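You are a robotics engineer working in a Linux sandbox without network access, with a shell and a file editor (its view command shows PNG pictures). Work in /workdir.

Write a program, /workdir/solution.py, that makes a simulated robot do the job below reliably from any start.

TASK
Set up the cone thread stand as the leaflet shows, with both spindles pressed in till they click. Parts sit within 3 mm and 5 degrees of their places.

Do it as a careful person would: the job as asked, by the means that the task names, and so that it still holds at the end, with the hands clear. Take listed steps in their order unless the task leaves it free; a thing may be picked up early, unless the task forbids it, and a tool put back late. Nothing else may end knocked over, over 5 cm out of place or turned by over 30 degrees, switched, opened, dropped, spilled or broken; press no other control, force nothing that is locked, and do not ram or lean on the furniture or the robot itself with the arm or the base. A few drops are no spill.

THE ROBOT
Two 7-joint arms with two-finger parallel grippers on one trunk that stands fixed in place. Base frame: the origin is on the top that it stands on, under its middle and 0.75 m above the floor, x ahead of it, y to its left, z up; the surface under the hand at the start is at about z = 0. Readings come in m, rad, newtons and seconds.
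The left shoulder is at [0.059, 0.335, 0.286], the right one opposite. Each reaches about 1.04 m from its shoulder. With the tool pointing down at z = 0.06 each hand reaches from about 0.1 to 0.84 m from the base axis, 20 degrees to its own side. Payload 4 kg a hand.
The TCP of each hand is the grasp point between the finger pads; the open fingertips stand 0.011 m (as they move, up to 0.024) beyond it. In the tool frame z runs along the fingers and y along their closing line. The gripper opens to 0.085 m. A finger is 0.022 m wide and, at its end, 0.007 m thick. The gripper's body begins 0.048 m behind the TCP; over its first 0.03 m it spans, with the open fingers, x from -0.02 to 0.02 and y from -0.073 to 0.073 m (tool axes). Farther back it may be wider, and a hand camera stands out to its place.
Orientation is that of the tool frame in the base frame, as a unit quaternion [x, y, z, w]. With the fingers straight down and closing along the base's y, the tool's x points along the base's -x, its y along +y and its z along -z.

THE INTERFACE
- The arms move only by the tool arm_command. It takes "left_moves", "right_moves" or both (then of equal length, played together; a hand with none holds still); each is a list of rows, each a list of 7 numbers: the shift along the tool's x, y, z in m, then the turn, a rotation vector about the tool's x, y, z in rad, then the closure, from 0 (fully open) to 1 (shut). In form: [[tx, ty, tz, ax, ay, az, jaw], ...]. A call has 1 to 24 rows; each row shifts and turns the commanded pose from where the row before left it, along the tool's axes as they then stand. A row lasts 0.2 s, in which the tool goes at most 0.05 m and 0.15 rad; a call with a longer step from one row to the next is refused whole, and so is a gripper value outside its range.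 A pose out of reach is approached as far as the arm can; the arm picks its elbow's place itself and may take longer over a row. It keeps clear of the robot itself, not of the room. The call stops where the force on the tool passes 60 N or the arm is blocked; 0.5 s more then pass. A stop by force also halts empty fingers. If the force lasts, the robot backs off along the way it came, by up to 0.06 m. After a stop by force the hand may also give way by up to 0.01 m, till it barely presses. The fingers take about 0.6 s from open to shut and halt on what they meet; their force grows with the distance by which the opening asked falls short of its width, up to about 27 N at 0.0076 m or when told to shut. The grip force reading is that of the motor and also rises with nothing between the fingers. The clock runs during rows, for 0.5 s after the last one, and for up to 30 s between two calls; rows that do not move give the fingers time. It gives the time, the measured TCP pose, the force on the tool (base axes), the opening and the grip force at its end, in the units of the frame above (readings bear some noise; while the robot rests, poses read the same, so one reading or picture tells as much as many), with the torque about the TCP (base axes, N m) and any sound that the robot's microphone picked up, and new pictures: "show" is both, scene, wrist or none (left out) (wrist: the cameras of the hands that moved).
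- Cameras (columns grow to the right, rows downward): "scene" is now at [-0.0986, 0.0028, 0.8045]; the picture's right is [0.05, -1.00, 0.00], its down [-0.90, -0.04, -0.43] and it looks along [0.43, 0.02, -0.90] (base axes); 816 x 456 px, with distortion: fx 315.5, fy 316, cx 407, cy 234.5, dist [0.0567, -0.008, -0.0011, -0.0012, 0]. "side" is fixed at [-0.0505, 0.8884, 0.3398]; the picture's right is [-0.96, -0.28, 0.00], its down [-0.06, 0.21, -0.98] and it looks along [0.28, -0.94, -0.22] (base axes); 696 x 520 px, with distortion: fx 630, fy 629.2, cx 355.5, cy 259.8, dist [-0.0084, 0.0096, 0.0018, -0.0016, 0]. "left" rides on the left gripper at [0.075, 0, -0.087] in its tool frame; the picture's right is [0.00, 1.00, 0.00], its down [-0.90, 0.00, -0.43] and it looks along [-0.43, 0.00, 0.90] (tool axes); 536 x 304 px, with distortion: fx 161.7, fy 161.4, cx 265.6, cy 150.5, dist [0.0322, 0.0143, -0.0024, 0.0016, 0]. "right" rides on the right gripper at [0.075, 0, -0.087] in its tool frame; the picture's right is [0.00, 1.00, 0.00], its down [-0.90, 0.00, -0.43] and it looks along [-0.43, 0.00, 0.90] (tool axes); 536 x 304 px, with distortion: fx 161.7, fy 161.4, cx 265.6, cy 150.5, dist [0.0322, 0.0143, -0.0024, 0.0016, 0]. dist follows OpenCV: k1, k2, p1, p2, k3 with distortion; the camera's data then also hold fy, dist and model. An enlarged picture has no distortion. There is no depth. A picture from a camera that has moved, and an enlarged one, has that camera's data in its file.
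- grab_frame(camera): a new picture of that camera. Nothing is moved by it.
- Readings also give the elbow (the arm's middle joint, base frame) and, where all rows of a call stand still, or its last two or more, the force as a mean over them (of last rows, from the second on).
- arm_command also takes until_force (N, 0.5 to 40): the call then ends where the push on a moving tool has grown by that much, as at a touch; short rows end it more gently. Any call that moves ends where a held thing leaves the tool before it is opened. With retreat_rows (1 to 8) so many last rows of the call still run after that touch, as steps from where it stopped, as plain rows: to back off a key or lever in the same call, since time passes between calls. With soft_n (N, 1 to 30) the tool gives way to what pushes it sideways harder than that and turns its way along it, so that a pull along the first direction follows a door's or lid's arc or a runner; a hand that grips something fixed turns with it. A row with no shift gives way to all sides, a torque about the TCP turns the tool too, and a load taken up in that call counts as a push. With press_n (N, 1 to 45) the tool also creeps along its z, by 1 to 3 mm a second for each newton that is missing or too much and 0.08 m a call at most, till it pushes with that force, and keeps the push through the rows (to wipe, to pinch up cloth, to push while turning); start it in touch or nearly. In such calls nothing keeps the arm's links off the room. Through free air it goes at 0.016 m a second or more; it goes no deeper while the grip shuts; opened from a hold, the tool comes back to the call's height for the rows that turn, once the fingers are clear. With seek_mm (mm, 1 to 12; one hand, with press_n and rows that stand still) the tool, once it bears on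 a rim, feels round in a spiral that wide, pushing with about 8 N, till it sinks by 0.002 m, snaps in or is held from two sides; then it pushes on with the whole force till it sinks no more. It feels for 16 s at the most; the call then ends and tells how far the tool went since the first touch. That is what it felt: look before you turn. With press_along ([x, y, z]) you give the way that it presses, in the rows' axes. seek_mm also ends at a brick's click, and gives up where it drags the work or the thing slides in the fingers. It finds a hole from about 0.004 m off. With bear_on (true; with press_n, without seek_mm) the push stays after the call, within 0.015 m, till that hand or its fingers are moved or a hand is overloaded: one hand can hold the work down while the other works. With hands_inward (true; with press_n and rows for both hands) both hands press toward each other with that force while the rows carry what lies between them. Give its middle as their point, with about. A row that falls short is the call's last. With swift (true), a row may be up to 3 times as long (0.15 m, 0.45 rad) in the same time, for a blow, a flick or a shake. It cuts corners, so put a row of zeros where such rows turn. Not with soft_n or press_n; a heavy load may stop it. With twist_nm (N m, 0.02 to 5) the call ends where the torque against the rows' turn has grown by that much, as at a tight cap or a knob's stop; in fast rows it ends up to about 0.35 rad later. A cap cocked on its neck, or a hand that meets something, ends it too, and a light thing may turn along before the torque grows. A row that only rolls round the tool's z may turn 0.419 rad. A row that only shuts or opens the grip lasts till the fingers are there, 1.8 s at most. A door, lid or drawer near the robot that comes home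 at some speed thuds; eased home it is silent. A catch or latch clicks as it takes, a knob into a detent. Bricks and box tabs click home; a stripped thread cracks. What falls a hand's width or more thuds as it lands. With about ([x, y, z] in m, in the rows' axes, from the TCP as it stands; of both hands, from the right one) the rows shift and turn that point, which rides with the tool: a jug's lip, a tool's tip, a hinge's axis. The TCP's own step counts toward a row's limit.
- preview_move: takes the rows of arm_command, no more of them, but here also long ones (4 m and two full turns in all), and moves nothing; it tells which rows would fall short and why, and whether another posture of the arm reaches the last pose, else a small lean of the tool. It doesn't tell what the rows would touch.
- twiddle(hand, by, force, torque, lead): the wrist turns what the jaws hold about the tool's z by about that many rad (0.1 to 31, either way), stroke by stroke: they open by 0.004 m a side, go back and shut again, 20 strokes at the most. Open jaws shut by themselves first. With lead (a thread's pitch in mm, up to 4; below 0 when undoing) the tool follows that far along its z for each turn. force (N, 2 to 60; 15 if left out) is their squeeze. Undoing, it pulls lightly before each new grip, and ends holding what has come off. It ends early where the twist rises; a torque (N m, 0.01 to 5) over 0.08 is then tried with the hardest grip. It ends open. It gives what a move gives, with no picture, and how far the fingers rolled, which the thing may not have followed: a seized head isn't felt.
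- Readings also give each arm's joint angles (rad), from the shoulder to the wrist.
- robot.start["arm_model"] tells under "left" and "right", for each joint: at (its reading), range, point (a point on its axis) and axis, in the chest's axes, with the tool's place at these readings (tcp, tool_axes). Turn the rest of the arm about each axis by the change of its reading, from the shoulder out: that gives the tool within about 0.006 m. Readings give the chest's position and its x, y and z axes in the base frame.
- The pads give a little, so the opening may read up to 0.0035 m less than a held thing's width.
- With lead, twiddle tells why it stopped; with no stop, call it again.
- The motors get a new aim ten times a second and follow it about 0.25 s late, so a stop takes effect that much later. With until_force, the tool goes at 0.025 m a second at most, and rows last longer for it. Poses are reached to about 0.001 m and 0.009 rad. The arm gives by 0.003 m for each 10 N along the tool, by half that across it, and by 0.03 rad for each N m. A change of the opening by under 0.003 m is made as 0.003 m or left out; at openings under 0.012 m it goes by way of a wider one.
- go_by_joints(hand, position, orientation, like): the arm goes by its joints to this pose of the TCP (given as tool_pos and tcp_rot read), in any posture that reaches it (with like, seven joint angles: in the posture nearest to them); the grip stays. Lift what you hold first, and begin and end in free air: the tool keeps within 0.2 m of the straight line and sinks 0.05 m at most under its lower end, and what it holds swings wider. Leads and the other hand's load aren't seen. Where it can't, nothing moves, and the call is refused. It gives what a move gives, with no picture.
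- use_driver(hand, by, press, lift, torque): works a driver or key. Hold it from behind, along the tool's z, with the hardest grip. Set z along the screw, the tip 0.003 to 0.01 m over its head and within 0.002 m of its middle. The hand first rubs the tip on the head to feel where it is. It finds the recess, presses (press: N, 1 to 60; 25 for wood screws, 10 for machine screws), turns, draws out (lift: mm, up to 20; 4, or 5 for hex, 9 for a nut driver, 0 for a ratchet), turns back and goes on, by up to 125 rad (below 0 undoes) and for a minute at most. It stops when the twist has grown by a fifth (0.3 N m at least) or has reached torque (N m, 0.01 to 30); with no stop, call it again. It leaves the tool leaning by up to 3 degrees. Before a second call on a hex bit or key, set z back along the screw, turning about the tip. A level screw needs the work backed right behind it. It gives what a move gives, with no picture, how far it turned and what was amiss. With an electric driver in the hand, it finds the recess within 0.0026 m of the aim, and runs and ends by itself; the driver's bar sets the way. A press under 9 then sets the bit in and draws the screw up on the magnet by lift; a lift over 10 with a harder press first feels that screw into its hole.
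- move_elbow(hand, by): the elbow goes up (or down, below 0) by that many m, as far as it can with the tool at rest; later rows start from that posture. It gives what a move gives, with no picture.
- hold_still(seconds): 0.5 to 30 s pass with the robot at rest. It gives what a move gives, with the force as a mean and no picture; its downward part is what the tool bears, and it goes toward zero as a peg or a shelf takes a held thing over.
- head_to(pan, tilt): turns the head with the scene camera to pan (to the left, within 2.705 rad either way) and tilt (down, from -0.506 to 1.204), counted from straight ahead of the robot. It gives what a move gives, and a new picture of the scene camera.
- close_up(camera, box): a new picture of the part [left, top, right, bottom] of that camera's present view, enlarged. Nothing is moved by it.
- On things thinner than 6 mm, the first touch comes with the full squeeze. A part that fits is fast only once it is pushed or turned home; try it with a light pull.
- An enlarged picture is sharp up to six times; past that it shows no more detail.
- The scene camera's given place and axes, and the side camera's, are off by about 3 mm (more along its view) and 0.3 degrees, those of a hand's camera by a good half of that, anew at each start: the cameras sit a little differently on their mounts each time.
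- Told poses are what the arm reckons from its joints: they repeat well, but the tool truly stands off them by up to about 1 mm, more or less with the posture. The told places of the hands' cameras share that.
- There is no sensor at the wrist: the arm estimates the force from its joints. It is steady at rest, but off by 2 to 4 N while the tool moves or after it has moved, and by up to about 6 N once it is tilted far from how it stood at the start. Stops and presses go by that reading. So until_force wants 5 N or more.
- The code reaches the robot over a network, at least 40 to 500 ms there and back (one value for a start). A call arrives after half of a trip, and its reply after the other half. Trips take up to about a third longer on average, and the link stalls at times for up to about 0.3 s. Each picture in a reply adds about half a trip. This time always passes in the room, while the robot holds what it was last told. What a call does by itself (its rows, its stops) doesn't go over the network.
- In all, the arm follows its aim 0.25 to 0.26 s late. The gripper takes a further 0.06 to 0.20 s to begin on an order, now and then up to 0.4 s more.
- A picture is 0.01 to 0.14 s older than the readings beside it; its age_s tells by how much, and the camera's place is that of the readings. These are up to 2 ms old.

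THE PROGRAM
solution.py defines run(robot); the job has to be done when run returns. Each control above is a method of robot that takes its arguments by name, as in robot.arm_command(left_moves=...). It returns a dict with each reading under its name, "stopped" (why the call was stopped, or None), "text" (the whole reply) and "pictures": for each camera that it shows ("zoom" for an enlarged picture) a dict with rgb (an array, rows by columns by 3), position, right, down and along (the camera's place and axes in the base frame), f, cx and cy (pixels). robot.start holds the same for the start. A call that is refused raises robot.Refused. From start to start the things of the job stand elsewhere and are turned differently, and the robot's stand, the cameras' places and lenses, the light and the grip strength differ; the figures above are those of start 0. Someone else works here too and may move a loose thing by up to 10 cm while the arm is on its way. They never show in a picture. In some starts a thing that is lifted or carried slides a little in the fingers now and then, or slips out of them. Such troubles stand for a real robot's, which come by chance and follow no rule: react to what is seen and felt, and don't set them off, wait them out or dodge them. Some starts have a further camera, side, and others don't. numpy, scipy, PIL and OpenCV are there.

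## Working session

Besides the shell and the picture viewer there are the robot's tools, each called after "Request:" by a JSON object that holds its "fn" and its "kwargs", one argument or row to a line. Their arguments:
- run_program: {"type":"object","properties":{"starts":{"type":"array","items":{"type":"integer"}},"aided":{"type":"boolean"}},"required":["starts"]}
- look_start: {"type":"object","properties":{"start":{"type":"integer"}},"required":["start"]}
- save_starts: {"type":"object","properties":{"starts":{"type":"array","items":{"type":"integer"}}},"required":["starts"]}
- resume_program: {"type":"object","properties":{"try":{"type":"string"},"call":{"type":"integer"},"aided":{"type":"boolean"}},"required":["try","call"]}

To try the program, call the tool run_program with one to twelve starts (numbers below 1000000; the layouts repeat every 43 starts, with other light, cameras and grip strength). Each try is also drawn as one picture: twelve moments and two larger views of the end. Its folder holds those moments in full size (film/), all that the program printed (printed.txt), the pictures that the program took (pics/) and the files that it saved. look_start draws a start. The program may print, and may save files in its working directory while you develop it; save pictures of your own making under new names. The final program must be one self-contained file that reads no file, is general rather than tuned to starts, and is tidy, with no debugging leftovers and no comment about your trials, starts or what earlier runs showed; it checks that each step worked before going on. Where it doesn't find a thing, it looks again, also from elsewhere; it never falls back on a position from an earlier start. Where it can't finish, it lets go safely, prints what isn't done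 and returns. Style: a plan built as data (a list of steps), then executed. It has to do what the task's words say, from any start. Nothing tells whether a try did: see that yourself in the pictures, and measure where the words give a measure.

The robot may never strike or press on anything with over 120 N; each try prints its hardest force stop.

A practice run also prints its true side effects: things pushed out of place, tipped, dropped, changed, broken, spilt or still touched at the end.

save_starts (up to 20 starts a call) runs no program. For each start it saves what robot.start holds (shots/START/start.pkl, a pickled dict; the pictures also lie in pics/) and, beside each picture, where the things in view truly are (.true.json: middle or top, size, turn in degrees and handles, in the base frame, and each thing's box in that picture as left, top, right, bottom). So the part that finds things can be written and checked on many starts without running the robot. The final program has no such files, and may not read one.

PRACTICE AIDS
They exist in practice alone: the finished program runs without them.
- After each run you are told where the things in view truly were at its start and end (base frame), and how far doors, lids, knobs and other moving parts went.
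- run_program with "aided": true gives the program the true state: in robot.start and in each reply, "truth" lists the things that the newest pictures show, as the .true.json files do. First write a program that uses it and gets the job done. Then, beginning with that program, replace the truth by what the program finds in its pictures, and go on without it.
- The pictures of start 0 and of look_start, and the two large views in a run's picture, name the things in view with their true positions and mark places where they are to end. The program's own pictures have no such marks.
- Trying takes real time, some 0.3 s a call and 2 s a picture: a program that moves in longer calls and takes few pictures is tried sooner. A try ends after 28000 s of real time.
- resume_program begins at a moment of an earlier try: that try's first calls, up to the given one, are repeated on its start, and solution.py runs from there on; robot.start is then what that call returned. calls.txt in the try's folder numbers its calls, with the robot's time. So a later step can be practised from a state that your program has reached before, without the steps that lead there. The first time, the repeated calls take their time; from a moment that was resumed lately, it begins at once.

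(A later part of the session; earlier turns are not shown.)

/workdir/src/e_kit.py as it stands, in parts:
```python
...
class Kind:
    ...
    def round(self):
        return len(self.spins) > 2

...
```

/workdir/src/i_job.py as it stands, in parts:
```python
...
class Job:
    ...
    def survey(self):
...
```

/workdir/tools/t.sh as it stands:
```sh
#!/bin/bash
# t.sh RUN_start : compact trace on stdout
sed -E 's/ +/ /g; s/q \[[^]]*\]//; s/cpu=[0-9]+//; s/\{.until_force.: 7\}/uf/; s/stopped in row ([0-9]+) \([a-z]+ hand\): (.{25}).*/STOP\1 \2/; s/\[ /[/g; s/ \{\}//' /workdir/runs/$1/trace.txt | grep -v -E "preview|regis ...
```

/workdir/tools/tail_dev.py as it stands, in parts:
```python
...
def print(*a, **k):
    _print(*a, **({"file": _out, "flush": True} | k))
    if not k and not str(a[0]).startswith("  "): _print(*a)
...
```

```bash
cd /workdir; tools/t.sh 025_start54 | awk '/done: slide a holder onto the right/{f=1} f' | cut -c1-190 | head -60; grep -n -B8 -A3 "force on the tool passed" runs/025_start54/trace.txt | grep "^[0-9]*.#" | cut -c1-250 | head -30
```

```text
done: slide a holder onto the right spindle
#248 t=407  left 24 [0.3648, 0.3468, 0.3641] F [0.2, 0.4, -0.5] w 0.0536  
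#249 t=410  left 1 [0.3514, 0.3687, 0.3715] F [-0.6, -0.1, -0.5] w 0.0536  
#250 t=411  left 1 [0.3515, 0.3686, 0.3714] F [-0.5, -0.2, -0.5] w 0.0851  
#251 t=412  right 1 [0.3509, -0.4903, 0.3686] F [0.5, -0.2, -1.4] w 0.0773  
#253 t=415  right 11 [0.2886, -0.5405, 0.2083] F [0.6, -0.1, 3.0] w 0.0773  STOP10 the force on the tool pas
set the red cone on the left holder: the right arm fell short: STOP10 the force on the tool pas
#255 t=418  right 5 [0.2696, -0.5505, 0.1971] F [1.3, 1.3, -1.2] w 0.081  STOP4 the force on the tool pas
set the red cone on the left holder: the right arm fell short: STOP4 the force on the tool pas
#257 t=421  right 4 [0.2261, -0.5302, 0.1184] F [1.1, 1.9, -1.6] w 0.0773  ['stops so far: 2, the hardest at 86 N']
 fit278 follow RED_CONE ['r117', 's118'] q0.65/0.65 [0.65 0. ] [1. 0.] at [185.2 -483.9 7.6] moved [-0.9 -1.8 1.6] lean 0.1
#260 t=423  right 1 [0.2294, -0.5281, 0.1181] F [0.7, 1.5, -1.8] w 0.0773  ['stops so far: 2, the hardest at 86 N']
#261 t=426  right 8 uf [0.2098, -0.5079, 0.0898] F [1.4, 1.1, -0.9] w 0.0773  ['stops so far: 2, the hardest at 86 N']
 fit279 follow RED_CONE ['r119'] q0.72/0.72 [0.72] [1.] at [185.6 -484.3 8.2] moved [0.3 -0.4 0.6] lean 0.1
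#263 t=427  right 1 [0.2101, -0.5081, 0.0902] F [1.3, 1.1, -1.4] w 0.0773  ['stops so far: 2, the hardest at 86 N']
#264 t=430  right 8 uf [0.1895, -0.4896, 0.0622] F [0.7, 1.6, -1.3] w 0.0773  ['stops so far: 2, the hardest at 86 N']
 fit280 follow RED_CONE ['r120'] q0.70/0.70 [0.7] [0.88] at [186.4 -485.4 8.6] moved [0.8 -1.1 0.4] lean 2.1
#266 t=431  right 1 uf [0.1898, -0.4879, 0.0625] F [0.9, 1.7, -1.4] w 0.0773  ['stops so far: 2, the hardest at 86 N']
 grasp right red cone tilt 45 cost 2.0
#267 t=433  right 1 [0.1899, -0.4881, 0.0627] F [0.7, 1.3, -1.0] w 0.0496  ['stops so far: 2, the hardest at 86 N']
#268 t=434  right 3 [0.19, -0.4879, 0.0954] F [1.3, 1.1, -1.8] w 0.0448  ['stops so far: 2, the hardest at 86 N']
#270 t=439  right 16 [0.2161, -0.2405, 0.1927] F [10.5, -9.5, 41.4] w 0.0448  ['stops so far: 2, the hardest at 86 N']
 fit281 follow BASE ['r121', 's122'] q0.83/0.79 [0.75 0.89] [0.86 0.96] at [182.8 -179.2 -0.8] moved [-0.6 0.1 -0. ] lean 0.2
#273 t=441  right 9 uf [0.2163, -0.2432, 0.1888] F [2.3, 0.5, -0.3] w 0.0448  STOP2 the force on the tool pas
#274 t=442  right 1 [0.217, -0.2435, 0.1978] F [2.4, -0.1, -3.1] w 0.0448  ['stops so far: 3, the hardest at 86 N']
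 fit284 gauge RED_CONE ['r123', 's124'] q0.27/0.26 [0.23 0.29] [0.44 0.81] at [219.5 -246.9 141.4] moved [-1.3 -1.9 -2.3] lean 13.0
 fit285 gauge RED_CONE ['r123', 's124'] q0.45/0.41 [0.5 0.43] [0.46 0.85] at [221.4 -244.1 124.9] moved [0.6 0.9 -18.8] lean 12.8
 align red cone [-24.97 8.5 -29.86] 12.62 [0.5 0.43] [0.35 0.4 0.37]
#277 t=445  right 14 uf [0.2167, -0.2431, 0.1929] F [2.3, -0.1, -1.6] w 0.0448  STOP5 the force on the tool cha
#278 t=446  right 1 [0.2167, -0.2433, 0.197] F [1.9, -0.4, -1.8] w 0.0448  ['stops so far: 3, the hardest at 86 N']
 touched while aligning
 fit289 gauge RED_CONE ['r125', 's126', 'l127'] q0.52/0.49 [0.6 0.45 0.71] [0.56 0.87 0.06] at [220.4 -245.2 120. ] moved [1.3 -0.9 -4. ] lean 10.4
 fit290 gauge RED_CONE ['r125', 's126', 'l127'] q0.63/0.63 [0.67 0.61 0.55] [0.46 0.87 0.06] at [219. -244.7 119.4] moved [-0.1 -0.5 -4.6] lean 5.1
 align red cone [-22.54 9.13 4.59] 4.94 [0.67 0.61 0.55] [0.36 0.56 0.32]
#282 t=450  right 6 uf [0.202, -0.2369, 0.203] F [2.4, -2.0, 3.1] w 0.0448  ['stops so far: 3, the hardest at 86 N']
#283 t=451  right 1 uf [0.2, -0.2355, 0.2025] F [2.3, -2.6, 4.9] w 0.0448  ['stops so far: 3, the hardest at 86 N']
#284 t=452  right 1 uf [0.1987, -0.2352, 0.2022] F [2.9, -2.3, 5.0] w 0.0448  ['stops so far: 3, the hardest at 86 N']
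#285 t=454  right 1 uf [0.198, -0.235, 0.2019] F [2.7, -2.6, 5.8] w 0.0448  ['stops so far: 3, the hardest at 86 N']
#286 t=454  right 1 uf [0.1976, -0.235, 0.2018] F [2.7, -2.6, 6.0] w 0.0448  ['stops so far: 3, the hardest at 86 N']
 fit294 gauge RED_CONE ['r128', 's129', 'l130'] q0.70/0.70 [0.76 0.71 0.51] [0.43 0.88 0.13] at [197.2 -236.6 125. ] moved [0.5 -0.8 0.8] lean 4.6
 align red cone [-0.71 0.97 -0.99] 4.51 [0.76 0.71 0.51] [0.3 0.25 0.29]
#290 t=458  right 5 uf [0.2001, -0.2368, 0.2032] F [0.0, 0.3, -1.9] w 0.0448  STOP4 the force on the tool cha
#291 t=459  right 1 [0.2004, -0.237, 0.2066] F [0.2, 1.1, -3.3] w 0.0448  ['stops so far: 3, the hardest at 86 N']
 touched while aligning
 fit298 gauge RED_CONE ['r131', 's132', 'l133'] q0.70/0.70 [0.77 0.68 0.59] [0.41 0.88 0.09] at [198.9 -237.6 129.7] moved [0.2 0. -0.1] lean 3.7
 align red cone [-2.44 1.99 0.06] 3.57 [0.77 0.68 0.59] [0.3 0.26 0.29]
#295 t=462  right 4 uf [0.2028, -0.2383, 0.2082] F [1.2, -0.6, 2.6] w 0.0444  ['stops so far: 3, the hardest at 86 N']
#296 t=463  right 1 uf [0.2016, -0.2379, 0.2075] F [1.9, -0.8, 2.8] w 0.0444  ['stops so far: 3, the hardest at 86 N']
#297 t=464  right 1 uf [0.2007, -0.237, 0.207] F [1.7, -1.3, 3.7] w 0.0444  ['stops so far: 3, the hardest at 86 N']
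#298 t=465  right 1 uf [0.2002, -0.2374, 0.2066] F [1.9, -1.0, 4.5] w 0.0444  ['stops so far: 3, the hardest at 86 N']
#299 t=466  right 1 uf [0.1995, -0.237, 0.207] F [1.7, -1.5, 3.2] w 0.0444  ['stops so far: 3, the hardest at 86 N']
#300 t=468  right 24 uf [0.2001, -0.2378, 0.204] F [0.6, 0.7, -1.3] w 0.0444  STOP4 the force on the tool cha
 down True [2. -1. -3.] 103.5 False
#301 t=478  right 2 {'press_n': 8, 'seek_mm': 4, 'press_along': [0.6657803988205305, 0.0041441351391870995, 0.7461362386925882]} [0.2056, -0.2404, 0.149] F [-0.4, 0.4, -1.8] w 0.0444  STOP2 
 sought [18.9 -9. -57.3]
#302 t=479  right 9 {'until_force': 10} [0.2067, -0.2406, 0.1453] F [3.4, -0.7, -3.4] w 0.0444  STOP3 the force on the tool cha
 down True [22. -9.8 -60.7] 45.8 False
#303 t=480  right 24 uf [0.2061, -0.2408, 0.1464] F [1.9, 0.2, -1.3] w 0.0444  STOP2 the force on the tool cha
 down True [20.9 -9.7 -59.7] 46.8 False
#304 t=482  right 1 [0.2061, -0.2406, 0.1466] F [0.9, 1.1, 3.6] w 0.0703  ['stops so far: 3, the hardest at 86 N']
257-#247 preview_move ['every row is in reach']
258-#248 t=407 cpu=146 left 24 {} [0.3648, 0.3468, 0.3641] F [0.2, 0.4, -0.5] w 0.0536 q [0.4, -0.0, 0.5, 1.7, -0.0, 1.5, 0.1]  
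259-#249 t=410 cpu=146 left 1 {} [0.3514, 0.3687, 0.3715] F [-0.6, -0.1, -0.5] w 0.0536 q [0.4, -0.1, 0.5, 1.7, 0.0, 1.5, 0.1]  
260-#250 t=411 cpu=146 left 1 {} [0.3515, 0.3686, 0.3714] F [-0.5, -0.2, -0.5] w 0.0851 q [0.4, -0.1, 0.5, 1.7, 0.0, 1.5, 0.1]  
261-#251 t=412 cpu=146 right 1 {} [0.3509, -0.4903, 0.3686] F [0.5, -0.2, -1.4] w 0.0773 q [0.1, 0.0, 0.6, 1.6, -0.0, 1.5, 0.5]  
262-#252 preview_move ['every row is in reach']
263:#253 t=415 cpu=146 right 11 {} [0.2886, -0.5405, 0.2083] F [0.6, -0.1, 3.0] w 0.0773 q [-0.3, 0.6, 0.7, 1.7, -0.2, 1.5, 0.5] stopped in row 10 (right hand): the force on the tool passed its limit at 71 N (the readin ['stops so far: 1, the hardest
265-#254 preview_move ['every row is in reach']
266:#255 t=418 cpu=147 right 5 {} [0.2696, -0.5505, 0.1971] F [1.3, 1.3, -1.2] w 0.081 q [-0.4, 0.6, 0.7, 1.7, -0.2, 1.6, 0.5] stopped in row 4 (right hand): the force on the tool passed its limit at 86 N (the reading ['stops so far: 2, the hardest a
268-#256 preview_move ['every row is in reach']
269-#257 t=421 cpu=148 right 4 {} [0.2261, -0.5302, 0.1184] F [1.1, 1.9, -1.6] w 0.0773 q [-0.4, 0.8, 0.6, 1.8, -0.2, 1.5, 0.4]  ['stops so far: 2, the hardest at 86 N']
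277-#266 t=431 cpu=148 right 1 {'until_force': 7} [0.1898, -0.4879, 0.0625] F [0.9, 1.7, -1.4] w 0.0773 q [-0.4, 0.9, 0.6, 2.0, -0.3, 1.2, 0.5]  ['stops so far: 2, the hardest at 86 N']
279-#267 t=433 cpu=148 right 1 {} [0.1899, -0.4881, 0.0627] F [0.7, 1.3, -1.0] w 0.0496 q [-0.4, 0.9, 0.6, 2.0, -0.3, 1.2, 0.5]  ['stops so far: 2, the hardest at 86 N']
280-#268 t=434 cpu=148 right 3 {} [0.19, -0.4879, 0.0954] F [1.3, 1.1, -1.8] w 0.0448 q [-0.4, 0.8, 0.6, 2.0, -0.3, 1.3, 0.5]  ['stops so far: 2, the hardest at 86 N']
281-#269 preview_move ['every row is in reach']
282-#270 t=439 cpu=148 right 16 {} [0.2161, -0.2405, 0.1927] F [10.5, -9.5, 41.4] w 0.0448 q [0.4, 0.3, 0.4, 2.1, -0.3, 1.3, -0.1]  ['stops so far: 2, the hardest at 86 N']
284:#273 t=441 cpu=148 right 9 {'until_force': 7} [0.2163, -0.2432, 0.1888] F [2.3, 0.5, -0.3] w 0.0448 q [0.4, 0.3, 0.4, 2.2, -0.3, 1.3, -0.1] stopped in row 2 (right hand): the force on the tool passed its limit at 76 N (the reading ['stops so far:
285-#274 t=442 cpu=148 right 1 {} [0.217, -0.2435, 0.1978] F [2.4, -0.1, -3.1] w 0.0448 q [0.4, 0.3, 0.4, 2.1, -0.3, 1.3, -0.1]  ['stops so far: 3, the hardest at 86 N']
```

View /workdir/runs/025_start54/film.png

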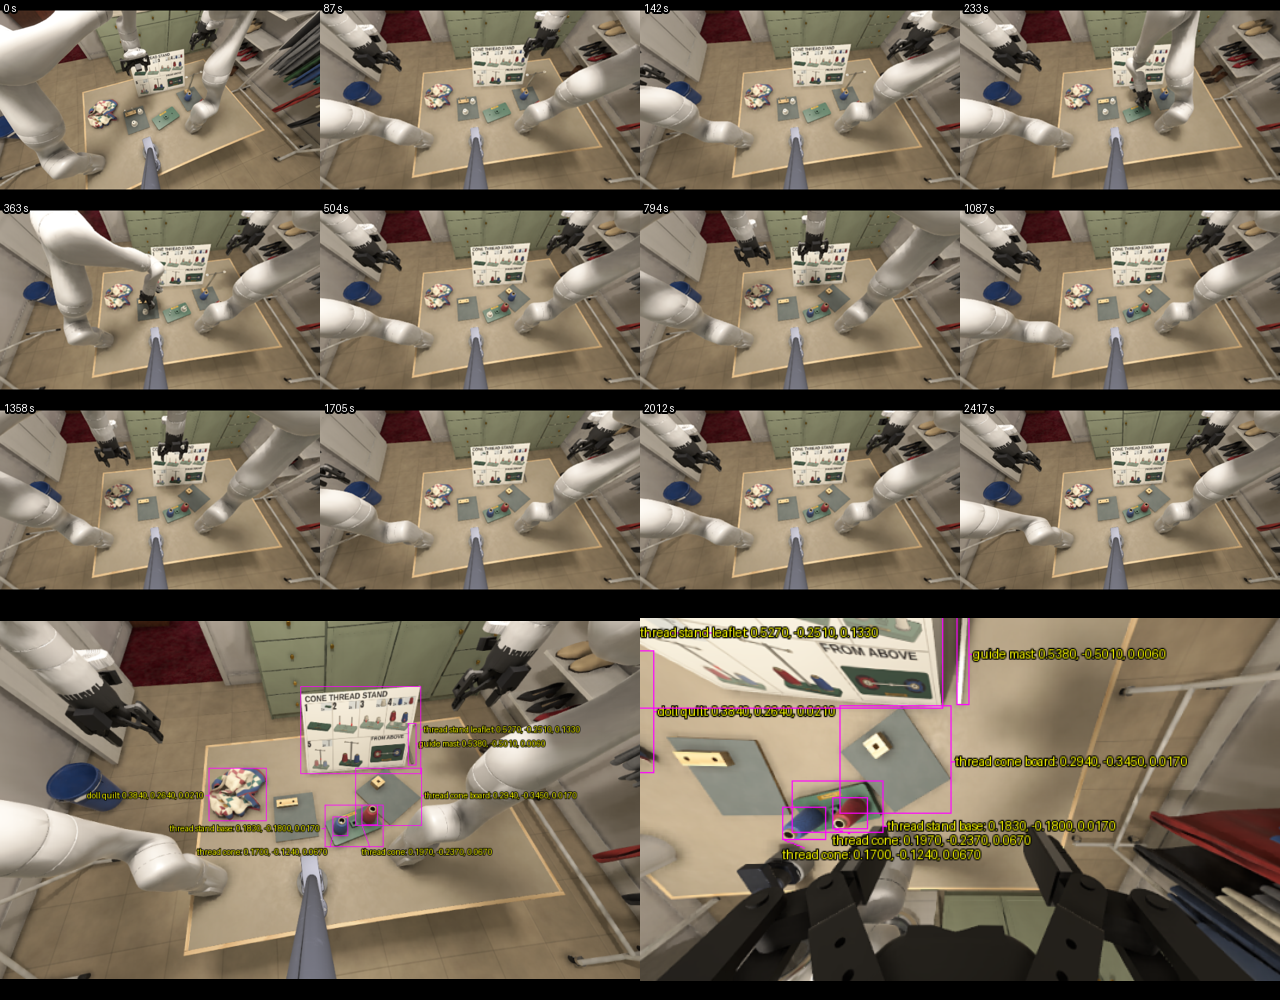

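```bash
cd /workdir && sed -E 's/ +/ /g; s/q \[[^]]*\]//; s/\[ /[/g' runs/025_start54/trace.txt | awk '/surveyed/{print; exit} {print}' | grep -v -E "preview|genexpr" | cut -c1-170; python3 -c "
import pickle,numpy as np
np.set_printoptions(suppress=True,precision=3)
for n,k,p in pickle.load(open('runs/025_start54/survey.pkl','rb')): print(n,k,p[:3,3],p[:3,2],np.degrees(np.arctan2(p[1,0],p[0,0])).round())"
```

```text
#1 t=1 cpu=0 left 1 {} [0.3694, -0.0705, 0.3533] F [0.0, 0.0, 0.0] w 0.0851  
#2 t=2 cpu=0 right 1 {} [0.437, -0.4945, 0.3509] F [0.0, 0.1, 0.0] w 0.0851  
#4 t=8 cpu=0 right 24 {} [0.3707, -0.3901, 0.366] F [2.1, -0.2, -1.1] w 0.0851  
#5 t=10 cpu=0 right 6 {} [0.35, -0.3698, 0.3698] F [0.6, 0.4, -0.8] w 0.0851  
#7 t=16 cpu=0 left 24 {} [0.3959, 0.3058, 0.3763] F [0.0, -0.5, 0.0] w 0.0851  
#8 t=18 cpu=0 left 6 {} [0.3491, 0.3699, 0.37] F [-0.4, 0.5, 0.9] w 0.0851  
 fit0 calibrate PADS ['l0'] q0.93/0.93 [0.93] [0.56] at [348.9 369.8 374.5] moved [-0.2 -0.1 4.5] lean 179.8
 fit1 calibrate PADS ['r1'] q0.81/0.81 [0.81] [0.66] at [350.5 -369.3 369.1] moved [0.2 0.6 -0.6] lean 179.8
#11 head_to []
 fit6 spot LEAFLET ['s3'] q0.93/0.93 [0.93] [0.89] at [510.9 -251.7 0.3] moved [-9.1 0.1 0.3] lean 0.1
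 fit23 spot BASE ['s8', 'r9'] q0.90/0.88 [0.91 0.88] [1. 0.96] at [182.3 -179.7 -0.8] moved [0.5 0.9 -0.7] lean 0.0
 fit24 register BASE ['s10'] q0.93/0.90 [0.93] [1.] at [181.1 -181.8 -1.9] moved [-1.2 -2.1 -1.1] lean 0.0
 fit41 spot SPINDLE_BOARD ['s11', 'l12'] q0.79/0.79 [0.83 0.75] [1. 1.] at [255.3 36. -0.1] moved [1.8 1.1 -0.1] lean 0.1
 fit58 spot MAST_BOARD ['r13', 's14'] q0.63/0.55 [0.59 0.68] [1. 0.73] at [273.5 -442.2 -0.4] moved [0.8 -0.3 -0.3] lean 0.1
 fit75 spot MAST ['l15', 's16'] q0.64/0.64 [0.87 0.27] [0.88 0.52] at [345. 393.2 24.8] moved [3.5 -1.8 16.6] lean 85.3
 fit76 spot SPINDLE ['s17', 'l18'] q0.68/0.68 [0.63 0.73] [1. 1.] at [309.8 34.2 6.3] moved [-0.5 -1.6 -1.6] lean 0.4
 fit77 spot SPINDLE ['s19', 'l20'] q0.72/0.72 [0.69 0.74] [1. 1.] at [309.7 84.7 6.1] moved [-0.7 -1.1 -1.7] lean 0.2
 fit90 spot RED_CONE ['r21', 's22'] q0.72/0.70 [0.72 0. ] [1. 0.] at [186.1 -482.1 6. ] moved [-1.5 1.7 1.9] lean 1.7
 fit107 spot BLUE_CONE ['r23', 's24'] q0.48/0.44 [0.34 0.63] [1. 1.] at [274.8 -410.2 4.8] moved [3.1 1. 0.3] lean 4.0
 fit108 spot BLUE_CONE ['l25', 's26'] q0.19/0.17 [0.21 0.17] [1. 1.] at [458.8 400.1 29. ] moved [-1.4 1.3 -0.9] lean 94.0
 fit125 spot HOLDER ['s27', 'r28'] q0.89/0.79 [0.9 0.89] [1. 1.] at [299.7 -11.5 8.2] moved [0.8 2.9 0.8] lean 0.2
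 fit142 spot HOLDER ['s29', 'l30'] q0.91/0.79 [0.9 0.92] [1. 1.] at [221.8 54.1 7.3] moved [0.7 0.8 -0.1] lean 0.2
#42 t=124 cpu=120 right 9 {} [0.299, -0.5798, 0.3705] F [0.5, 1.0, -0.7] w 0.0851  
#44 t=127 cpu=120 left 9 {} [0.2999, 0.58, 0.37] F [0.8, 0.1, 1.2] w 0.0851  
 fit159 spot MAST_BOARD ['r35', 's36'] q0.68/0.59 [0.69 0.67] [0.95 0.72] at [274.4 -441.7 -0.6] moved [-1.4 -1.7 -0.3] lean 0.0
 fit160 spot MAST_BOARD ['r37', 's38'] q0.67/0.57 [0.64 0.72] [0.92 0.61] at [273.9 -441.8 -0.3] moved [-2.2 2.2 -0.6] lean 0.0
 fit177 spot BLUE_CONE ['r39', 's40'] q0.59/0.57 [0.53 0.66] [1. 1.] at [275.6 -409.9 6.6] moved [2.2 -1.5 -1.5] lean 0.6
 fit178 spot BLUE_CONE ['r41', 's42'] q0.59/0.57 [0.5 0.68] [1. 1.] at [274.5 -408.5 5.4] moved [-0.8 2. 1.2] lean 1.6
 fit179 spot BLUE_CONE ['l43', 's44'] q0.33/0.28 [0.48 0.18] [1. 1.] at [449. 418.3 20.9] moved [1.1 3.3 -7.1] lean 70.6
surveyed; missing: []
leaflet True [ 0.511 -0.252  0.   ] [0.001 0.001 1.   ] -95.0
base True [ 0.182 -0.18  -0.001] [ 0. -0.  1.] 104.0
spindle board True [ 0.255  0.036 -0.   ] [ 0.001 -0.001  1.   ] -90.0
mast board True [ 0.274 -0.442 -0.001] [-0.  0.  1.] -87.0
mast True [0.345 0.393 0.025] [-0.997 -0.006  0.082] 128.0
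spindle True [0.31  0.034 0.006] [0.001 0.006 1.   ] -90.0
spindle True [0.31  0.085 0.006] [0.003 0.001 1.   ] -90.0
red cone True [ 0.186 -0.482  0.006] [-0.025 -0.015  1.   ] 0.0
blue cone True [ 0.276 -0.41   0.007] [ 0.01  -0.005  1.   ] 0.0
holder True [ 0.3   -0.012  0.008] [0.004 0.001 1.   ] -0.0
holder True [0.222 0.054 0.007] [0.003 0.002 1.   ] -0.0
```

```bash
cd /workdir && cat src/c_vision.py
```

```text
# ---------------------------------------------------------------- pictures

GLIMPSE = 0.15              # the least share of an outline that tells anything


class View:
    """An enlarged picture, the camera's pose, and what stands between the camera and the table."""

    def __init__(self, camera, picture, pose, doubt):
        self.camera = camera
        self.rgb = picture["rgb"].astype(np.float32)
        self.focal = picture["f"]
        self.centre = np.array([picture["cx"], picture["cy"]])
        self.size = np.array(self.rgb.shape[1::-1])
        self.pose = pose
        self.doubt = doubt
        axes = picture["f"] * np.array([picture["right"], picture["down"], [0, 0, 0]])
        axes += np.outer([*self.centre, 1], picture["along"])
        self.ground = axes @ np.column_stack([np.eye(3)[:, :2], np.negative(picture["position"])])
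        self.screen = np.full(self.rgb.shape[:2], np.inf, np.float32)

    def project(self, points):
        local = (points - self.pose[:3, 3]) @ self.pose[:3, :3]
        depth = np.maximum(local[..., 2], MM)
        return self.focal * local[..., :2] / depth[..., None] + self.centre, depth

    def screened(self, hulls):
        """The depth, pixel by pixel, behind which the robot or these solids hide everything."""
        screen = self.screen.copy()
        for pixels, depth in sorted(map(self.project, hulls), key=lambda solid: -solid[1].min()):
            ahead = depth > 0.01
            if ahead.sum() > 3:
                hull = cv2.convexHull(np.clip(pixels[ahead], -20000, 20000).astype(np.int32))
                cv2.fillConvexPoly(screen, hull, float(depth[ahead].min()))
        return np.minimum(cv2.erode(screen, np.ones((5, 5))), self.screen)

    def shows(self, points, screen):
        """Which of the points are in the picture and not hidden."""
        pixels, depth = self.project(points)
        inside = ((pixels > 3) & (pixels < self.size - 4)).all(-1)
        column, row = np.moveaxis(np.clip(pixels, 0, self.size - 1).astype(int), -1, 0)
        return inside & (depth < screen[row, column])

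    def earlier(self, views):
        """The picture as it was, as far as the same camera's earlier views of the table tell."""
        rgb = self.rgb.copy()
        for view in views:
            if view.camera is self.camera:
                layers = np.dstack([view.rgb, np.isinf(view.screen)])
                layers = cv2.warpPerspective(layers, self.ground @ np.linalg.inv(view.ground), self.size)
                np.copyto(rgb, layers[..., :3], where=layers[..., 3:] > 0.99)
        return rgb

    def toned(self, tone):
        """How much more of a tone each pixel has than the picture on the whole."""
        picture = np.log(cv2.GaussianBlur(self.rgb, (0, 0), 1) + 25) @ tone
        return picture - np.median(picture[np.isinf(self.screen)][::7])


def sample(image, pixels):
    """An image's values at a grid (rows, columns, 2) of pixel positions."""
    return cv2.remap(image, pixels.astype(np.float32), None, cv2.INTER_LINEAR, borderMode=cv2.BORDER_REPLICATE)


@dataclass
class Outline:
    """The edges of a shape that a camera would see, as weighted samples, and their share of the whole."""
    points: np.ndarray
    across: np.ndarray
    weight: np.ndarray
    rim: np.ndarray
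    shown: float

    @classmethod
    def of(cls, shape, pose, view, screen=None, most=260):
        eye = carry(inverse(pose), view.pose[:3, 3])
        rays = unit(eye - shape.edges[:, 0])
        facing = np.einsum("nfk,nk->nf", shape.edges[:, 2:], rays) > 0
        rim = facing[:, 0] != facing[:, 1]
        pick = np.flatnonzero(rim | (shape.sharp & facing[:, 0]))
        steps = np.geomspace(1.5 * MM, 0.12, 16)[:, None, None]
        pick = pick[shape.distance(shape.edges[pick, 0] + steps * rays[pick]).min(0) > -0.25 * MM]
        points = carry(pose, shape.edges[pick, 0])
        directions = shape.edges[pick, 1:] @ pose[:3, :3].T
        pixels = view.project(points)[0]
        along = view.project(points + MM * directions[:, 0])[0] - pixels
        outward = view.project(points + MM * (directions[:, 1] + directions[:, 2]))[0] - pixels
        across = unit(along)[:, ::-1] * [1, -1]
        across *= np.where((across * outward).sum(1) < 0, -1, 1)[:, None]
        lengths = np.linalg.norm(along, axis=1) * shape.length[pick] / MM
        run = np.cumsum(lengths if screen is None else lengths * view.shows(points, screen))
        total = run[-1] if len(run) else 0.0
        marks = (np.arange(most if total else 0) + 0.5) * total / most
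        kept, repeats = np.unique(np.searchsorted(run, marks), return_counts=True)
        return cls(points[kept], across[kept], repeats * total / most, (rim & shape.toned)[pick[kept]],
                   total / max(lengths.sum(), 1))


def edges_near(view, outline, reach):
    """Offsets (pixels) and strengths (0 to 1) of the clearest edges across each sample of an outline."""
    offsets = np.arange(-reach - 8, reach + 9.0)
    line = view.project(outline.points)[0][:, None] + offsets[:, None] * outline.across[:, None]
    along = (outline.across[:, ::-1] * [1, -1])[:, None]
    strips = np.stack([sample(view.rgb, line + step * along) for step in (-3, -1.5, 0, 1.5, 3)])
    colour = strips.mean(0)
    slope = gaussian_filter1d(colour, 1.0, axis=1, order=1) - gaussian_filter1d(colour, 3.0, axis=1, order=1)
    crossing = gaussian_filter1d(strips[3:].mean(0) - strips[:2].mean(0), 1.0, axis=1) / 4.5
    level = gaussian_filter1d(colour.mean(2), 2.0, axis=1) + 60
    slope, crossing = (np.linalg.norm(each, axis=2) / level for each in (slope, crossing))
    noise = max(np.percentile(slope, 35), 0.0012)
    before, here, after = slope[:, 7:-9], slope[:, 8:-8], slope[:, 9:-7]
    strength = np.clip(np.log(np.maximum(here, 1e-6) / (2 * noise)) / np.log(10), 0, 1)
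    strength *= ((here > before) & (here >= after)) / (1 + (0.7 * crossing[:, 8:-8] / (here + 1e-6)) ** 4)
    strength *= here > 0.4 * maximum_filter1d(slope, 9, axis=1)[:, 8:-8]
    place = offsets[8:-8] + np.clip((after - before) / np.maximum(4 * here - 2 * before - 2 * after, 1e-9), -0.5, 0.5)
    best = np.argsort(-strength, axis=1)[:, :min(6, 2 + reach // 5)]
    return np.take_along_axis(place, best, 1), np.take_along_axis(strength, best, 1)


def stands_out(view, outline, tone, drift):
    """For each sample of an outline, from 0 to 1: does the inner side have more of the tone than the outer?"""
    if tone is None:
        return 1
    sides = view.project(outline.points)[0][:, None] + (drift[:, None] + [-3, 3])[..., None] * outline.across[:, None]
    inner, outer = (np.log(sample(view.rgb, sides) + 25) @ tone).T
    return np.where(outline.rim, np.clip(0.3 + (inner - outer) / 0.08, 0, 1), 1)


@dataclass
class Play:
    """How far a pose may be off: shifts (mm) and turns (degrees) along and about the axes of a pivot."""
    shift: tuple
    turn: tuple
    pivot: np.ndarray

    @property
    def scale(self):
        return np.concatenate([MM * np.array(self.shift), DEG * np.array(self.turn)])

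    def moved(self, pose, amounts):
        return self.pivot @ frame(*(amounts * self.scale).reshape(2, 3)) @ inverse(self.pivot) @ pose


@dataclass
class Match:
    """A fitted pose and its spread. For each view: the share of the outline that it shows, how much of that lies
    on edges, and how much on edges with the thing's own tone inside."""
    pose: np.ndarray
    spread: np.ndarray
    shown: np.ndarray
    agreed: np.ndarray
    toned: np.ndarray

    @property
    def quality(self):
        return float(self.agreed @ self.shown / max(self.shown.sum(), GLIMPSE))

    @property
    def likeness(self):
        return float(self.toned @ self.shown / max(self.shown.sum(), 0.4))


def climb(slopes, places, strengths, starts, widths):
    """From each start, the nearest amounts at which the outline lies on edges; the best of them and its spread."""
    amounts, count = starts, starts.shape[1]
    products = (slopes[:, :, None] * slopes[:, None]).reshape(len(slopes), -1)
    for width in widths:
        pull = strengths * np.exp(-0.5 * (((amounts @ slopes.T)[..., None] - places) / width) ** 2)
        nearest = pull.argmax(2)
        pull = np.take_along_axis(pull, nearest[..., None], 2)[..., 0]
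        score = pull.sum(1) - 0.25 * (amounts ** 2).sum(1)
        normal = (pull @ products).reshape(-1, count, count) / width + np.eye(count)
        aim = (pull * places[np.arange(len(places)), nearest]) @ slopes / width
        amounts = np.linalg.solve(normal, aim[..., None])[..., 0]
    return amounts[score.argmax()], np.linalg.inv(normal[score.argmax()])


def fit(shape, pose, views, play, hulls=()):
    """Move a shape, within its play, till its outline lies on the edges in the views."""
    screens = [view.screened(hulls) for view in views]
    amounts, spread = np.zeros(6 + 2 * len(views)), np.eye(6)
    shown, agreed, toned = np.zeros((3, len(views)))
    for stage in range(4):
        now = play.moved(pose, amounts[:6])
        nudged = [play.moved(pose, amounts[:6] + 0.01 * step) @ inverse(now) for step in np.eye(6)]
        rows, widest = [], 1
        for index, (view, screen) in enumerate(zip(views, screens)):
            outline = Outline.of(shape, now, view, screen)
            shown[index], agreed[index], toned[index] = outline.shown, 0, 0
            if len(outline.points) < 8:
                continue
            pixels, depth = view.project(outline.points)
            slopes = np.zeros((len(pixels), len(amounts)))
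            for k, nudge in enumerate(nudged):
                slopes[:, k] = ((view.project(carry(nudge, outline.points))[0] - pixels) * outline.across).sum(1) / 0.01
            slopes[:, 6 + 2 * index:8 + 2 * index] = outline.across * view.doubt * view.focal / depth[:, None]
            drift = slopes[:, 6:] @ amounts[6:]
            reach = np.clip(2.5 * np.linalg.norm(slopes, axis=1).max(), 5, 70) if stage == 0 else 7 - stage
            widest = max(widest, reach)
            places, strengths = edges_near(view, outline, int(reach + np.abs(drift).max()))
            hits = (np.minimum(2 * strengths, 1) * np.exp(-0.5 * ((places - drift[:, None]) / 1.2) ** 2)).max(1)
            agreed[index] = np.average(hits, weights=outline.weight)
            toned[index] = np.average(hits * stands_out(view, outline, shape.tone, drift), weights=outline.weight)
            strengths *= outline.weight[:, None] * min(1 / 8, 90 / outline.weight.sum())
            padding = ((0, 0), (0, 6 - places.shape[1]))
            rows.append((slopes, np.pad(places + (slopes[:, :6] @ amounts[:6])[:, None], padding),
                         np.pad(strengths, padding)))
        if not rows or stage == 3:
            break
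        starts, widths = amounts[None], [2, 1.5, 1.2, 1, 1]
        if stage == 0:
            starts = np.random.default_rng(0).normal(size=(120, len(amounts))) * np.linspace(0, 1.4, 120)[:, None]
            widths = np.geomspace(max(widest / 8, 2), 1.5, 9)
        amounts, spread = climb(*(np.concatenate(column) for column in zip(*rows)), starts, widths)
    return Match(play.moved(pose, amounts[:6]), np.sqrt(np.diag(spread)[:6]) * play.scale, shown, agreed, toned)


def edge_maps(rgb, tone, reach):
    """For 16 directions, where an edge lies within reach: any edge, then edges at which the tone falls off."""
    picture = np.log(cv2.GaussianBlur(rgb, (0, 0), 1) + 25)
    slopes = np.stack([cv2.Sobel(picture, -1, dx, 1 - dx) / 8 for dx in (1, 0)])
    strongest = np.abs(slopes).sum(0).argmax(2)[None, ..., None]
    plain = np.take_along_axis(slopes, strongest, 3)[..., 0]
    disc = cv2.getStructuringElement(cv2.MORPH_ELLIPSE, (2 * reach + 1,) * 2)
    maps = []
    for slope, signed in [(plain, False), (plain, False) if tone is None else (-slopes @ tone, True)]:
        size = np.hypot(*slope) + 1e-6
        strength = np.clip(np.log(size / 0.005) / np.log(8), 0, 1) * (size > 0.7 * cv2.dilate(size, np.ones((5, 5))))
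        for angle in circle(16):
            along = (slope[0] * np.float32(np.cos(angle)) + slope[1] * np.float32(np.sin(angle))) / size
            near = cv2.dilate(strength * np.clip(6 * (along if signed else np.abs(along)) - 4.8, 0, 1), disc)
            maps.append(near - cv2.blur(near, (12 * reach + 9,) * 2))
    return np.array(maps, np.float32)


def search(kind, view, region, others, earlier, most=4):
    """The likeliest resting poses of a kind of thing within a region (least and greatest x, y) of the table.
    Bare metal has no tone to be told by; for that, only edges count that earlier views don't have."""
    step, screen, tone = MM * kind.step, view.screened(hulls_of(others)), kind.shape.tone
    spots = np.mgrid[region[0][0]:region[1][0]:step, region[0][1]:region[1][1]:step, 0:1].reshape(3, -1).T
    middles = spots + carry(kind.rests[0], MM * kind.centre * UP)
    pixels, depth = view.project(middles)
    keep = ((pixels >= 0) & (pixels < view.size - 1)).all(1)
    if not keep.any():
        return []
    scale = view.focal / np.median(depth[keep])
    reach = max(1, round(0.6 * step * scale))
    maps = edge_maps(view.rgb, tone, reach) * np.isinf(screen)
    if tone is None:
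        maps *= np.clip(1 - 4 * edge_maps(view.earlier(earlier), tone, reach + 1), 0, 1) if earlier else 1
        likely = np.max([cv2.blur(layer, (2 * int(0.005 * scale) + 1,) * 2) for layer in maps[:8]], 0) > 0.15
    else:
        likely = np.isinf(screen) & (view.toned(tone) > 0.08)
    likely = cv2.morphologyEx(likely.astype(np.uint8), cv2.MORPH_OPEN, np.ones((5, 5)))
    column, row = pixels[keep].astype(int).T
    spots = spots[keep][cv2.dilate(likely, np.ones((2 * int(0.012 * scale) + 1,) * 2))[row, column] > 0]
    cells = np.unique(np.floor(spots / 0.2), axis=0, return_inverse=True)[1]
    scores, poses = [], []
    for cell in (spots[cells == index] for index in np.unique(cells)):
        for rest in kind.rests:
            outline = Outline.of(kind.shape, shifted(rest, cell.mean(0)), view, most=70)
            layer = np.round(np.arctan2(*outline.across.T[::-1]) * 8 / np.pi).astype(int) % 16 + 16 * outline.rim
            pixels = view.project(outline.points + (cell - cell.mean(0))[:, None])[0]
            column, row = np.moveaxis(np.clip(pixels + 0.5, 0, view.size - 1).astype(int), -1, 0)
            score = maps[layer, row, column] @ outline.weight / outline.weight.sum()
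            for index in np.argsort(-score)[:30]:
                scores.append(score[index])
                poses.append(shifted(rest, cell[index]))
    found, ends = [], np.array([0 * UP, 2 * MM * kind.centre * UP, MM * kind.centre * UP + [0.05, 0, 0]])
    for index in np.argsort(scores)[::-1][:600]:
        marks = carry(poses[index], ends[:2] if kind.round else ends)
        if len(found) < most and all(np.abs(marks - other).max() > 0.02 for _, other, _ in found):
            found.append((poses[index], marks, scores[index]))
    return [(pose, score) for pose, _, score in found]
```

```bash
cd /workdir && cat src/e_kit.py; cat tools/sf.py
```

```text
# ---------------------------------------------------------------- the kit and the robot's own body

HOLE = 58
POISE = 7 * MM              # over the table, from where the fingertips feel for it
ACROSS = (0, np.pi / 2, 0)
DOWN = frame(turn=(np.pi, 0, 0))


def resting(lean, height, headings, centre):
    """Poses in which a thing's axis leans by so many degrees, with its point `centre` mm up the axis at this height."""
    rest = frame(MM * height * UP, (0, lean * DEG, 0)) @ frame(-MM * centre * UP)
    return [spun(heading) @ rest for heading in headings]


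@dataclass(eq=False)
class Kind:
    """A sort of thing: how it looks, how it may rest, how it is taken and how it goes onto the stand."""
    shape: Shape
    rests: list
    centre: float = 0       # mm up its axis to its middle
    step: float = 4         # mm between the spots at which it is searched for
    spins: tuple = (0,)     # the turns about its axis that leave it the same
    grips: tuple = ()
    mouth: float = 0        # mm over the table at which its foot meets what guides it to its seat
    stances: tuple = ()     # how it may be put down on the table, the best way first
    deck: float = 0         # mm over the table of a flat top on which other things may lie
    reversible: bool = False
    clicks: bool = False

    @property
    def round(self):
        return len(self.spins) > 2

    def rise(self, seat):
        """From how far over its seat it is lowered."""
        return MM * self.mouth + 0.035 - seat[2, 3]

    def turned(self, pose):
        """A pose, and all those about its axis that come to the same."""
        return pose @ np.array([spun(angle) for angle in self.spins])


@dataclass(frozen=True)
class Grip:
    """A way to hold a thing; lengths in mm, angles in degrees."""
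    height: float           # up the thing's axis to the point between the pads
    bite: float             # from that point to the fingertips
    width: float
    tilts: tuple            # of the tool from the axis, about the closing line; over 0 toward the camera
    spin: float = 0
    cost: float = 0
    pinch: bool = False     # a thin thing that lies flat is held by the pads' lowest corners; the bite is theirs

    @property
    def opening(self):
        return min(self.width + (16 if self.pinch else 30), WIDE_OPEN)

    @property
    def poise(self):
        """How far over its place the hand stops; a pinch feels its way down from there."""
        return POISE * self.pinch * UP

    def pose(self, tilt):
        """The tool's pose in the thing's axes."""
        aside, bite = 0, self.bite
        if self.pinch:
            aside, bite = np.sign(tilt) * (11 - bite * np.cos(tilt * DEG)), bite * abs(np.sin(tilt * DEG))
        return (frame(MM * self.height * UP, self.spin * DEG * UP) @ DOWN @ frame(turn=(0, -tilt * DEG, 0))
                @ frame(MM * np.array([aside, 0, bite - fingertip(self.width)])))


def fingertip(opening):
    """How far the fingertips stand beyond the TCP at this opening; in mm."""
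    return np.sqrt(57.2 ** 2 - (opening / 2 - 4.9) ** 2) - 33


def both(*tilts):
    return tuple(sign * tilt for tilt in tilts for sign in (1, -1))


def base_kind():
    shape = Shape(tone=(-1, 1, 0)).body([(8.4, 0.6), (8.4, 20)], half=(89.6, 41.6))
    shape.block((-13, 13), (-13, 13), (20, 34), toned=False).mark((0, 0, 34), half=(5.4, 5.4))
    shape.mark((HOLE, 0, 20), 4.2).mark((-HOLE, 0, 20), 4.2).mark((0, -40, 20.5), half=(30, 6.2))
    return Kind(shape, resting(0, 0, circle(60), 0), step=6, deck=20)


def board_kind(half_width, *rack):
    shape = Shape(tone=(-0.6, 0, 0.2)).block((-half_width, half_width), (-95, 95), (0, 8)).block(*rack, toned=False)
    return Kind(shape, resting(0, 0, circle(60), 0), step=7, deck=8)


def leaflet_kind():
    shape = Shape(tone=(0.1, 0.2, 0.3)).body([(0, -4), (0, 0)], half=(210, 151), at=(0, -19, 133), turn=(1.04, 0, 0))
    return Kind(shape, resting(0, 0, np.arange(-130, -49, 2.5) * DEG, 0), centre=133, step=10)


def spindle_kind():
    shape = Shape().body([(3, 0), (4, 1), (4, 84), (3, 85)], sharp=())
    grips = (Grip(76, 12, 8, (0, *both(15, 30))), Grip(72, 10, 8, both(45, 60), cost=1),
             *(Grip(height, 3, 8, (40, *both(50, 60, 70, 80, 90)), cost=cost, pinch=True)
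               for height, cost in ((68, 3), (55, 4), (42.5, 5), (78, 5))))
    rests = resting(90, 8, circle(48)[:24], 42.5) + resting(0, 4, [0], 0)
    return Kind(shape, rests, 42.5, 3, circle(24), grips, mouth=20,
                stances=resting(90, 4, [0], 42.5), reversible=True, clicks=True)


def holder_kind():
    shape = Shape(tone=(0.1, 0.2, 0.3))
    shape.body([(22, 0), (22, 3.2), (17.5, 3.2), (14.6, 33.8), (12, 37)], sharp=(0, 2))
    shape.mark((0, 0, 37), 4.4).mark((0, 0, 0), 4.4, facing=-1)
    rests = resting(0, 22, [0], 18) + resting(17, 23, circle(8), 18) + resting(180, 22, [0], 18)
    rests += [rest for lean in (85, 103, 121) for rest in resting(lean, 21, circle(16), 18)]
    grips = (Grip(22, 13, 33, (0, *both(15, 30))), Grip(22, 8, 33, both(45, 60, 75, 90, 120, 135), cost=1))
    return Kind(shape, rests, 18, 3, circle(24), grips, mouth=92, stances=[frame(), *resting(103, 18, [0], 18)])


def cone_kind(tone):
    shape = Shape(tone).body([(22.2, 0), (21.3, 8)], sharp=(0,), toned=False)
    shape.body([(24, 8), (27, 11.5), (20.5, 71), (17.8, 75)], sharp=(0,))
    shape.body([(12.7, 75), (11.6, 85)], toned=False).mark((0, 0, 85), 9).mark((0, 0, 0), 20, facing=-1)
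    rests = resting(0, 46, [0], 42) + resting(96, 25, circle(24), 42) + resting(70, 36, circle(24), 42)
    grips = (Grip(58, 16, 46, (0, *both(15, 30))), Grip(48, 12, 47, both(35, 45, 55, 65, 80, 95), cost=0.3),
             Grip(38, 12, 49, both(110, 125, 140), cost=1))
    return Kind(shape, rests, 42, 4, circle(24), grips, mouth=92, stances=[frame(), *resting(96, 23, [0], 42)])


def mast_kind():
    shape = Shape().block((-4.9, 4.9), (-4.9, 4.9), (0, 225))
    shape.body([(2.5, -50), (2.5, 50)], at=(0, 0, 218.5), turn=ACROSS, sharp=())
    for x in (-HOLE, HOLE):
        shape.body([(8, 216), (8, 221)], at=(x, 0, 0), sharp=()).mark((x, 0, 221), 3.8)
    rests = [rest @ spun(np.pi / 2) for rest in resting(90, 9, circle(96), 130)]
    rests += resting(73, 42, circle(96), 130) + resting(0, 4, circle(32)[:16], 0)
    grips = (Grip(208, 16, 10, (15, 25)), Grip(208, 16, 10, (0, 35, -20), cost=1),
             Grip(150, 14, 10, both(45, 60, 75), 90, cost=2), Grip(150, 14, 10, both(60, 75, 90), cost=3),
             *(Grip(height, 5, 10, (35, 40, *both(45, 55, 65, 75, 90)), 90, cost, pinch=True)
               for height, cost in ((140, 4), (120, 5), (165, 6))))
    return Kind(shape, rests, 130, 4, (0, np.pi), grips, mouth=34, stances=rests[:1])


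BASE, LEAFLET = base_kind(), leaflet_kind()
SPINDLE_BOARD = board_kind(80, (-65, 15), (41, 69), (8, 24))
MAST_BOARD = board_kind(90, (-20, 20), (42, 78), (8, 34))
SPINDLE, HOLDER, MAST = spindle_kind(), holder_kind(), mast_kind()
RED_CONE, BLUE_CONE = cone_kind((0.8, -0.8, 0)), cone_kind((0, -0.4, 0.4))


@functools.cache
def fingers(opening):
    """The moving parts of a gripper at this opening (mm), in the tool's axes."""
    shape, tip, inner = Shape(), fingertip(opening), opening / 2
    for side in (-1, 1):
        shape.block((-11, 11), sorted(side * np.array([inner, inner + 7])), (tip - 37.5, tip))
        shape.block((-11, 11), sorted(side * np.array([inner + 6, inner + 15])), (tip - 46, tip - 13))
        shape.block((-19, 19), sorted(side * np.array([inner + 3, inner + 31])), (tip - 66, tip - 38))
    knuckles = 62 + 0.13 * opening
    return shape.block((-20, 20), (-knuckles, knuckles), (-95, -48))


def pads_shape():
    shape = Shape()
    for y in (-45.9, 45.9):
        shape.body([(4.6, -3.3), (4.6, 3.3)], half=(6.4, 18.4), at=(0, y, -12.5), turn=(np.pi / 2, 0, 0), sharp=())
    return shape


def wrist_shape():
    shape = Shape().body([(42, -310), (42, -85)]).block((40, 106), (-22, 22), (-121, -79))
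    return shape.block((-62, -20), (-22, 22), (-124, -81)).block((30, 85), (-53, 53), (-172, -138))


@functools.cache
def rod_shape(length, radius):
    return Shape().body([(0.6 * radius, -radius), (radius, -0.4 * radius), (radius, length + 0.4 * radius),
                         (0.6 * radius, length + radius)])


def rod(start, end, radius):
    """A round link between two points."""
    turn = Rotation.align_vectors([end - start], [UP])[0].as_rotvec()
    return Thing(rod_shape(round(np.linalg.norm(end - start) / MM, -1), radius), frame(start, turn))


OPEN_PADS, WRIST = pads_shape(), wrist_shape()
HEAD_FOOT = Thing(Shape().body([(52, 0), (52, 45)]).block((-100, 85), (-28, 28), (45, 105)), frame())
# sf.py START|RUN_start fit indices... -> /tmp/o.png
exec(open('/workdir/tools/dev.py').read())
L=Log(sys.argv[1]);ims=[]
for a in sys.argv[2:]:
    if a[0]=='v': ims.append(L.view(int(a[1:])).rgb.astype(np.uint8))
    else: ims+=L.draw(int(a.rstrip('r')),refit=a.endswith('r'))
sheet([cv2.resize(i,(530,300),interpolation=cv2.INTER_AREA) if i.shape[1]>540 else i[:, :530] for i in ims],'/tmp/o.png')
```

```bash
cd /workdir && python3 tools/sf.py 025_start54 58 75 107 && cat tools/dev.py
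```

```text
import glob,pickle,sys,time,os
for _f in sorted(glob.glob('/workdir/src/*.py')): exec(compile(open(_f).read(),_f,'exec'))
from PIL import Image
np.set_printoptions(precision=3,suppress=True,linewidth=170)
def campose(p):
    T=np.eye(4);T[:3,:3]=Rotation.from_matrix(np.array([p['right'],p['down'],p['along']]).T).as_matrix();T[:3,3]=p['position'];return T
def mkview(p,doubt=0.0): return View(p['cam'],p,campose(p),doubt)
def dataset(): return {int(f.split('start')[1].split('/')[0]):pickle.load(open(f,'rb')) for f in sorted(glob.glob('/workdir/runs/009_*/log.pkl')+glob.glob('/workdir/runs/010_*/log.pkl')) if 'start16' not in f}
def truth(d,name): return [t for t in d['start']['truth'] if t['name']==name]
def tpose(t,z=0): return frame([t['centre'][0],t['centre'][1],z],UP*t['yaw']*DEG)
def overlay(view,items,k=2,crop=None,mask=False):
    im=view.rgb.astype(np.uint8).copy()
    if mask: im[np.isfinite(view.screen)]//=2
    im=cv2.resize(im,None,fx=k,fy=k,interpolation=cv2.INTER_CUBIC);allp=[]
    for shape,pose,col in items:
        o=Outline.of(shape,pose,view);px=view.project(o.points)[0];allp.append(px)
        for u in px:
            if np.abs(u).max()<5000: cv2.circle(im,tuple(int(round(c*16)) for c in (u+0.5)*k-0.5),12,col,-1,cv2.LINE_AA,4)
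    if crop is not None and allp:
        px=np.concatenate(allp)*k;lo=np.maximum(px.min(0)-crop,0).astype(int);hi=(px.max(0)+crop).astype(int)
        c=im[lo[1]:max(hi[1],0),lo[0]:max(hi[0],0)]
        if c.size: im=c
    return im
def sheet(ims,path,W=1600):
    x=y=h=0;pos=[]
    for im in ims:
        if x+im.shape[1]>W and x>0: x=0;y+=h;h=0
        pos.append((x,y));x+=im.shape[1]+2;h=max(h,im.shape[0]+2)
    m=Image.new('RGB',(W,y+h))
    for im,p in zip(ims,pos): m.paste(Image.fromarray(im),p)
    m.save(path)
class Log:
    def __init__(s,run):
        s.dir=sorted(glob.glob(f'/workdir/runs/{run}*'))[-1] if '_' in str(run) else sorted(glob.glob(f'/workdir/runs/*_start{run}'))[-1]
        s.L=pickle.load(open(s.dir+'/log.pkl','rb'));s.fits=s.L['fits']
    def view(s,i,pose=None,doubt=None):
        e=s.L['views'][i];p=dict(e['pic']);p['rgb']=cv2.imdecode(p['rgb'],1)
        v=View(e['cam'],p,e['pose'] if pose is None else pose,e['doubt'] if doubt is None else doubt)
        sc=cv2.imdecode(e['screen'],-1).astype(np.float32)/1e4;v.screen=np.where(sc>6.4,np.inf,sc).astype(np.float32);return v
    def shape(s,n): return OPEN_PADS if n=='PADS' else globals()[n].shape
    def case(s,i):
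        f=s.fits[i];return s.shape(f['shape']),f['pose'],[s.view(*v) for v in f['views']],Play(*f['play']),f['hulls'] if 'hulls' in f else hulls_of([Thing(s.shape(n),p) for n,p in f['others']])
    def draw(s,i,k=1,refit=False,crop=None):
        sh,p,vs,pl,ot=s.case(i);out=fit(sh,p,vs,pl,ot) if refit else None
        if refit: print(i,out.quality,out.agreed,out.shown,(out.pose-p)[:3,3]*1000)
        ims=[]
        for v in vs:
            v.screen=v.screened(ot);ims.append(overlay(v,[(sh,out.pose if refit else s.fits[i]['out'][0],(255,0,255))],k,crop,mask=True))
        return ims
```

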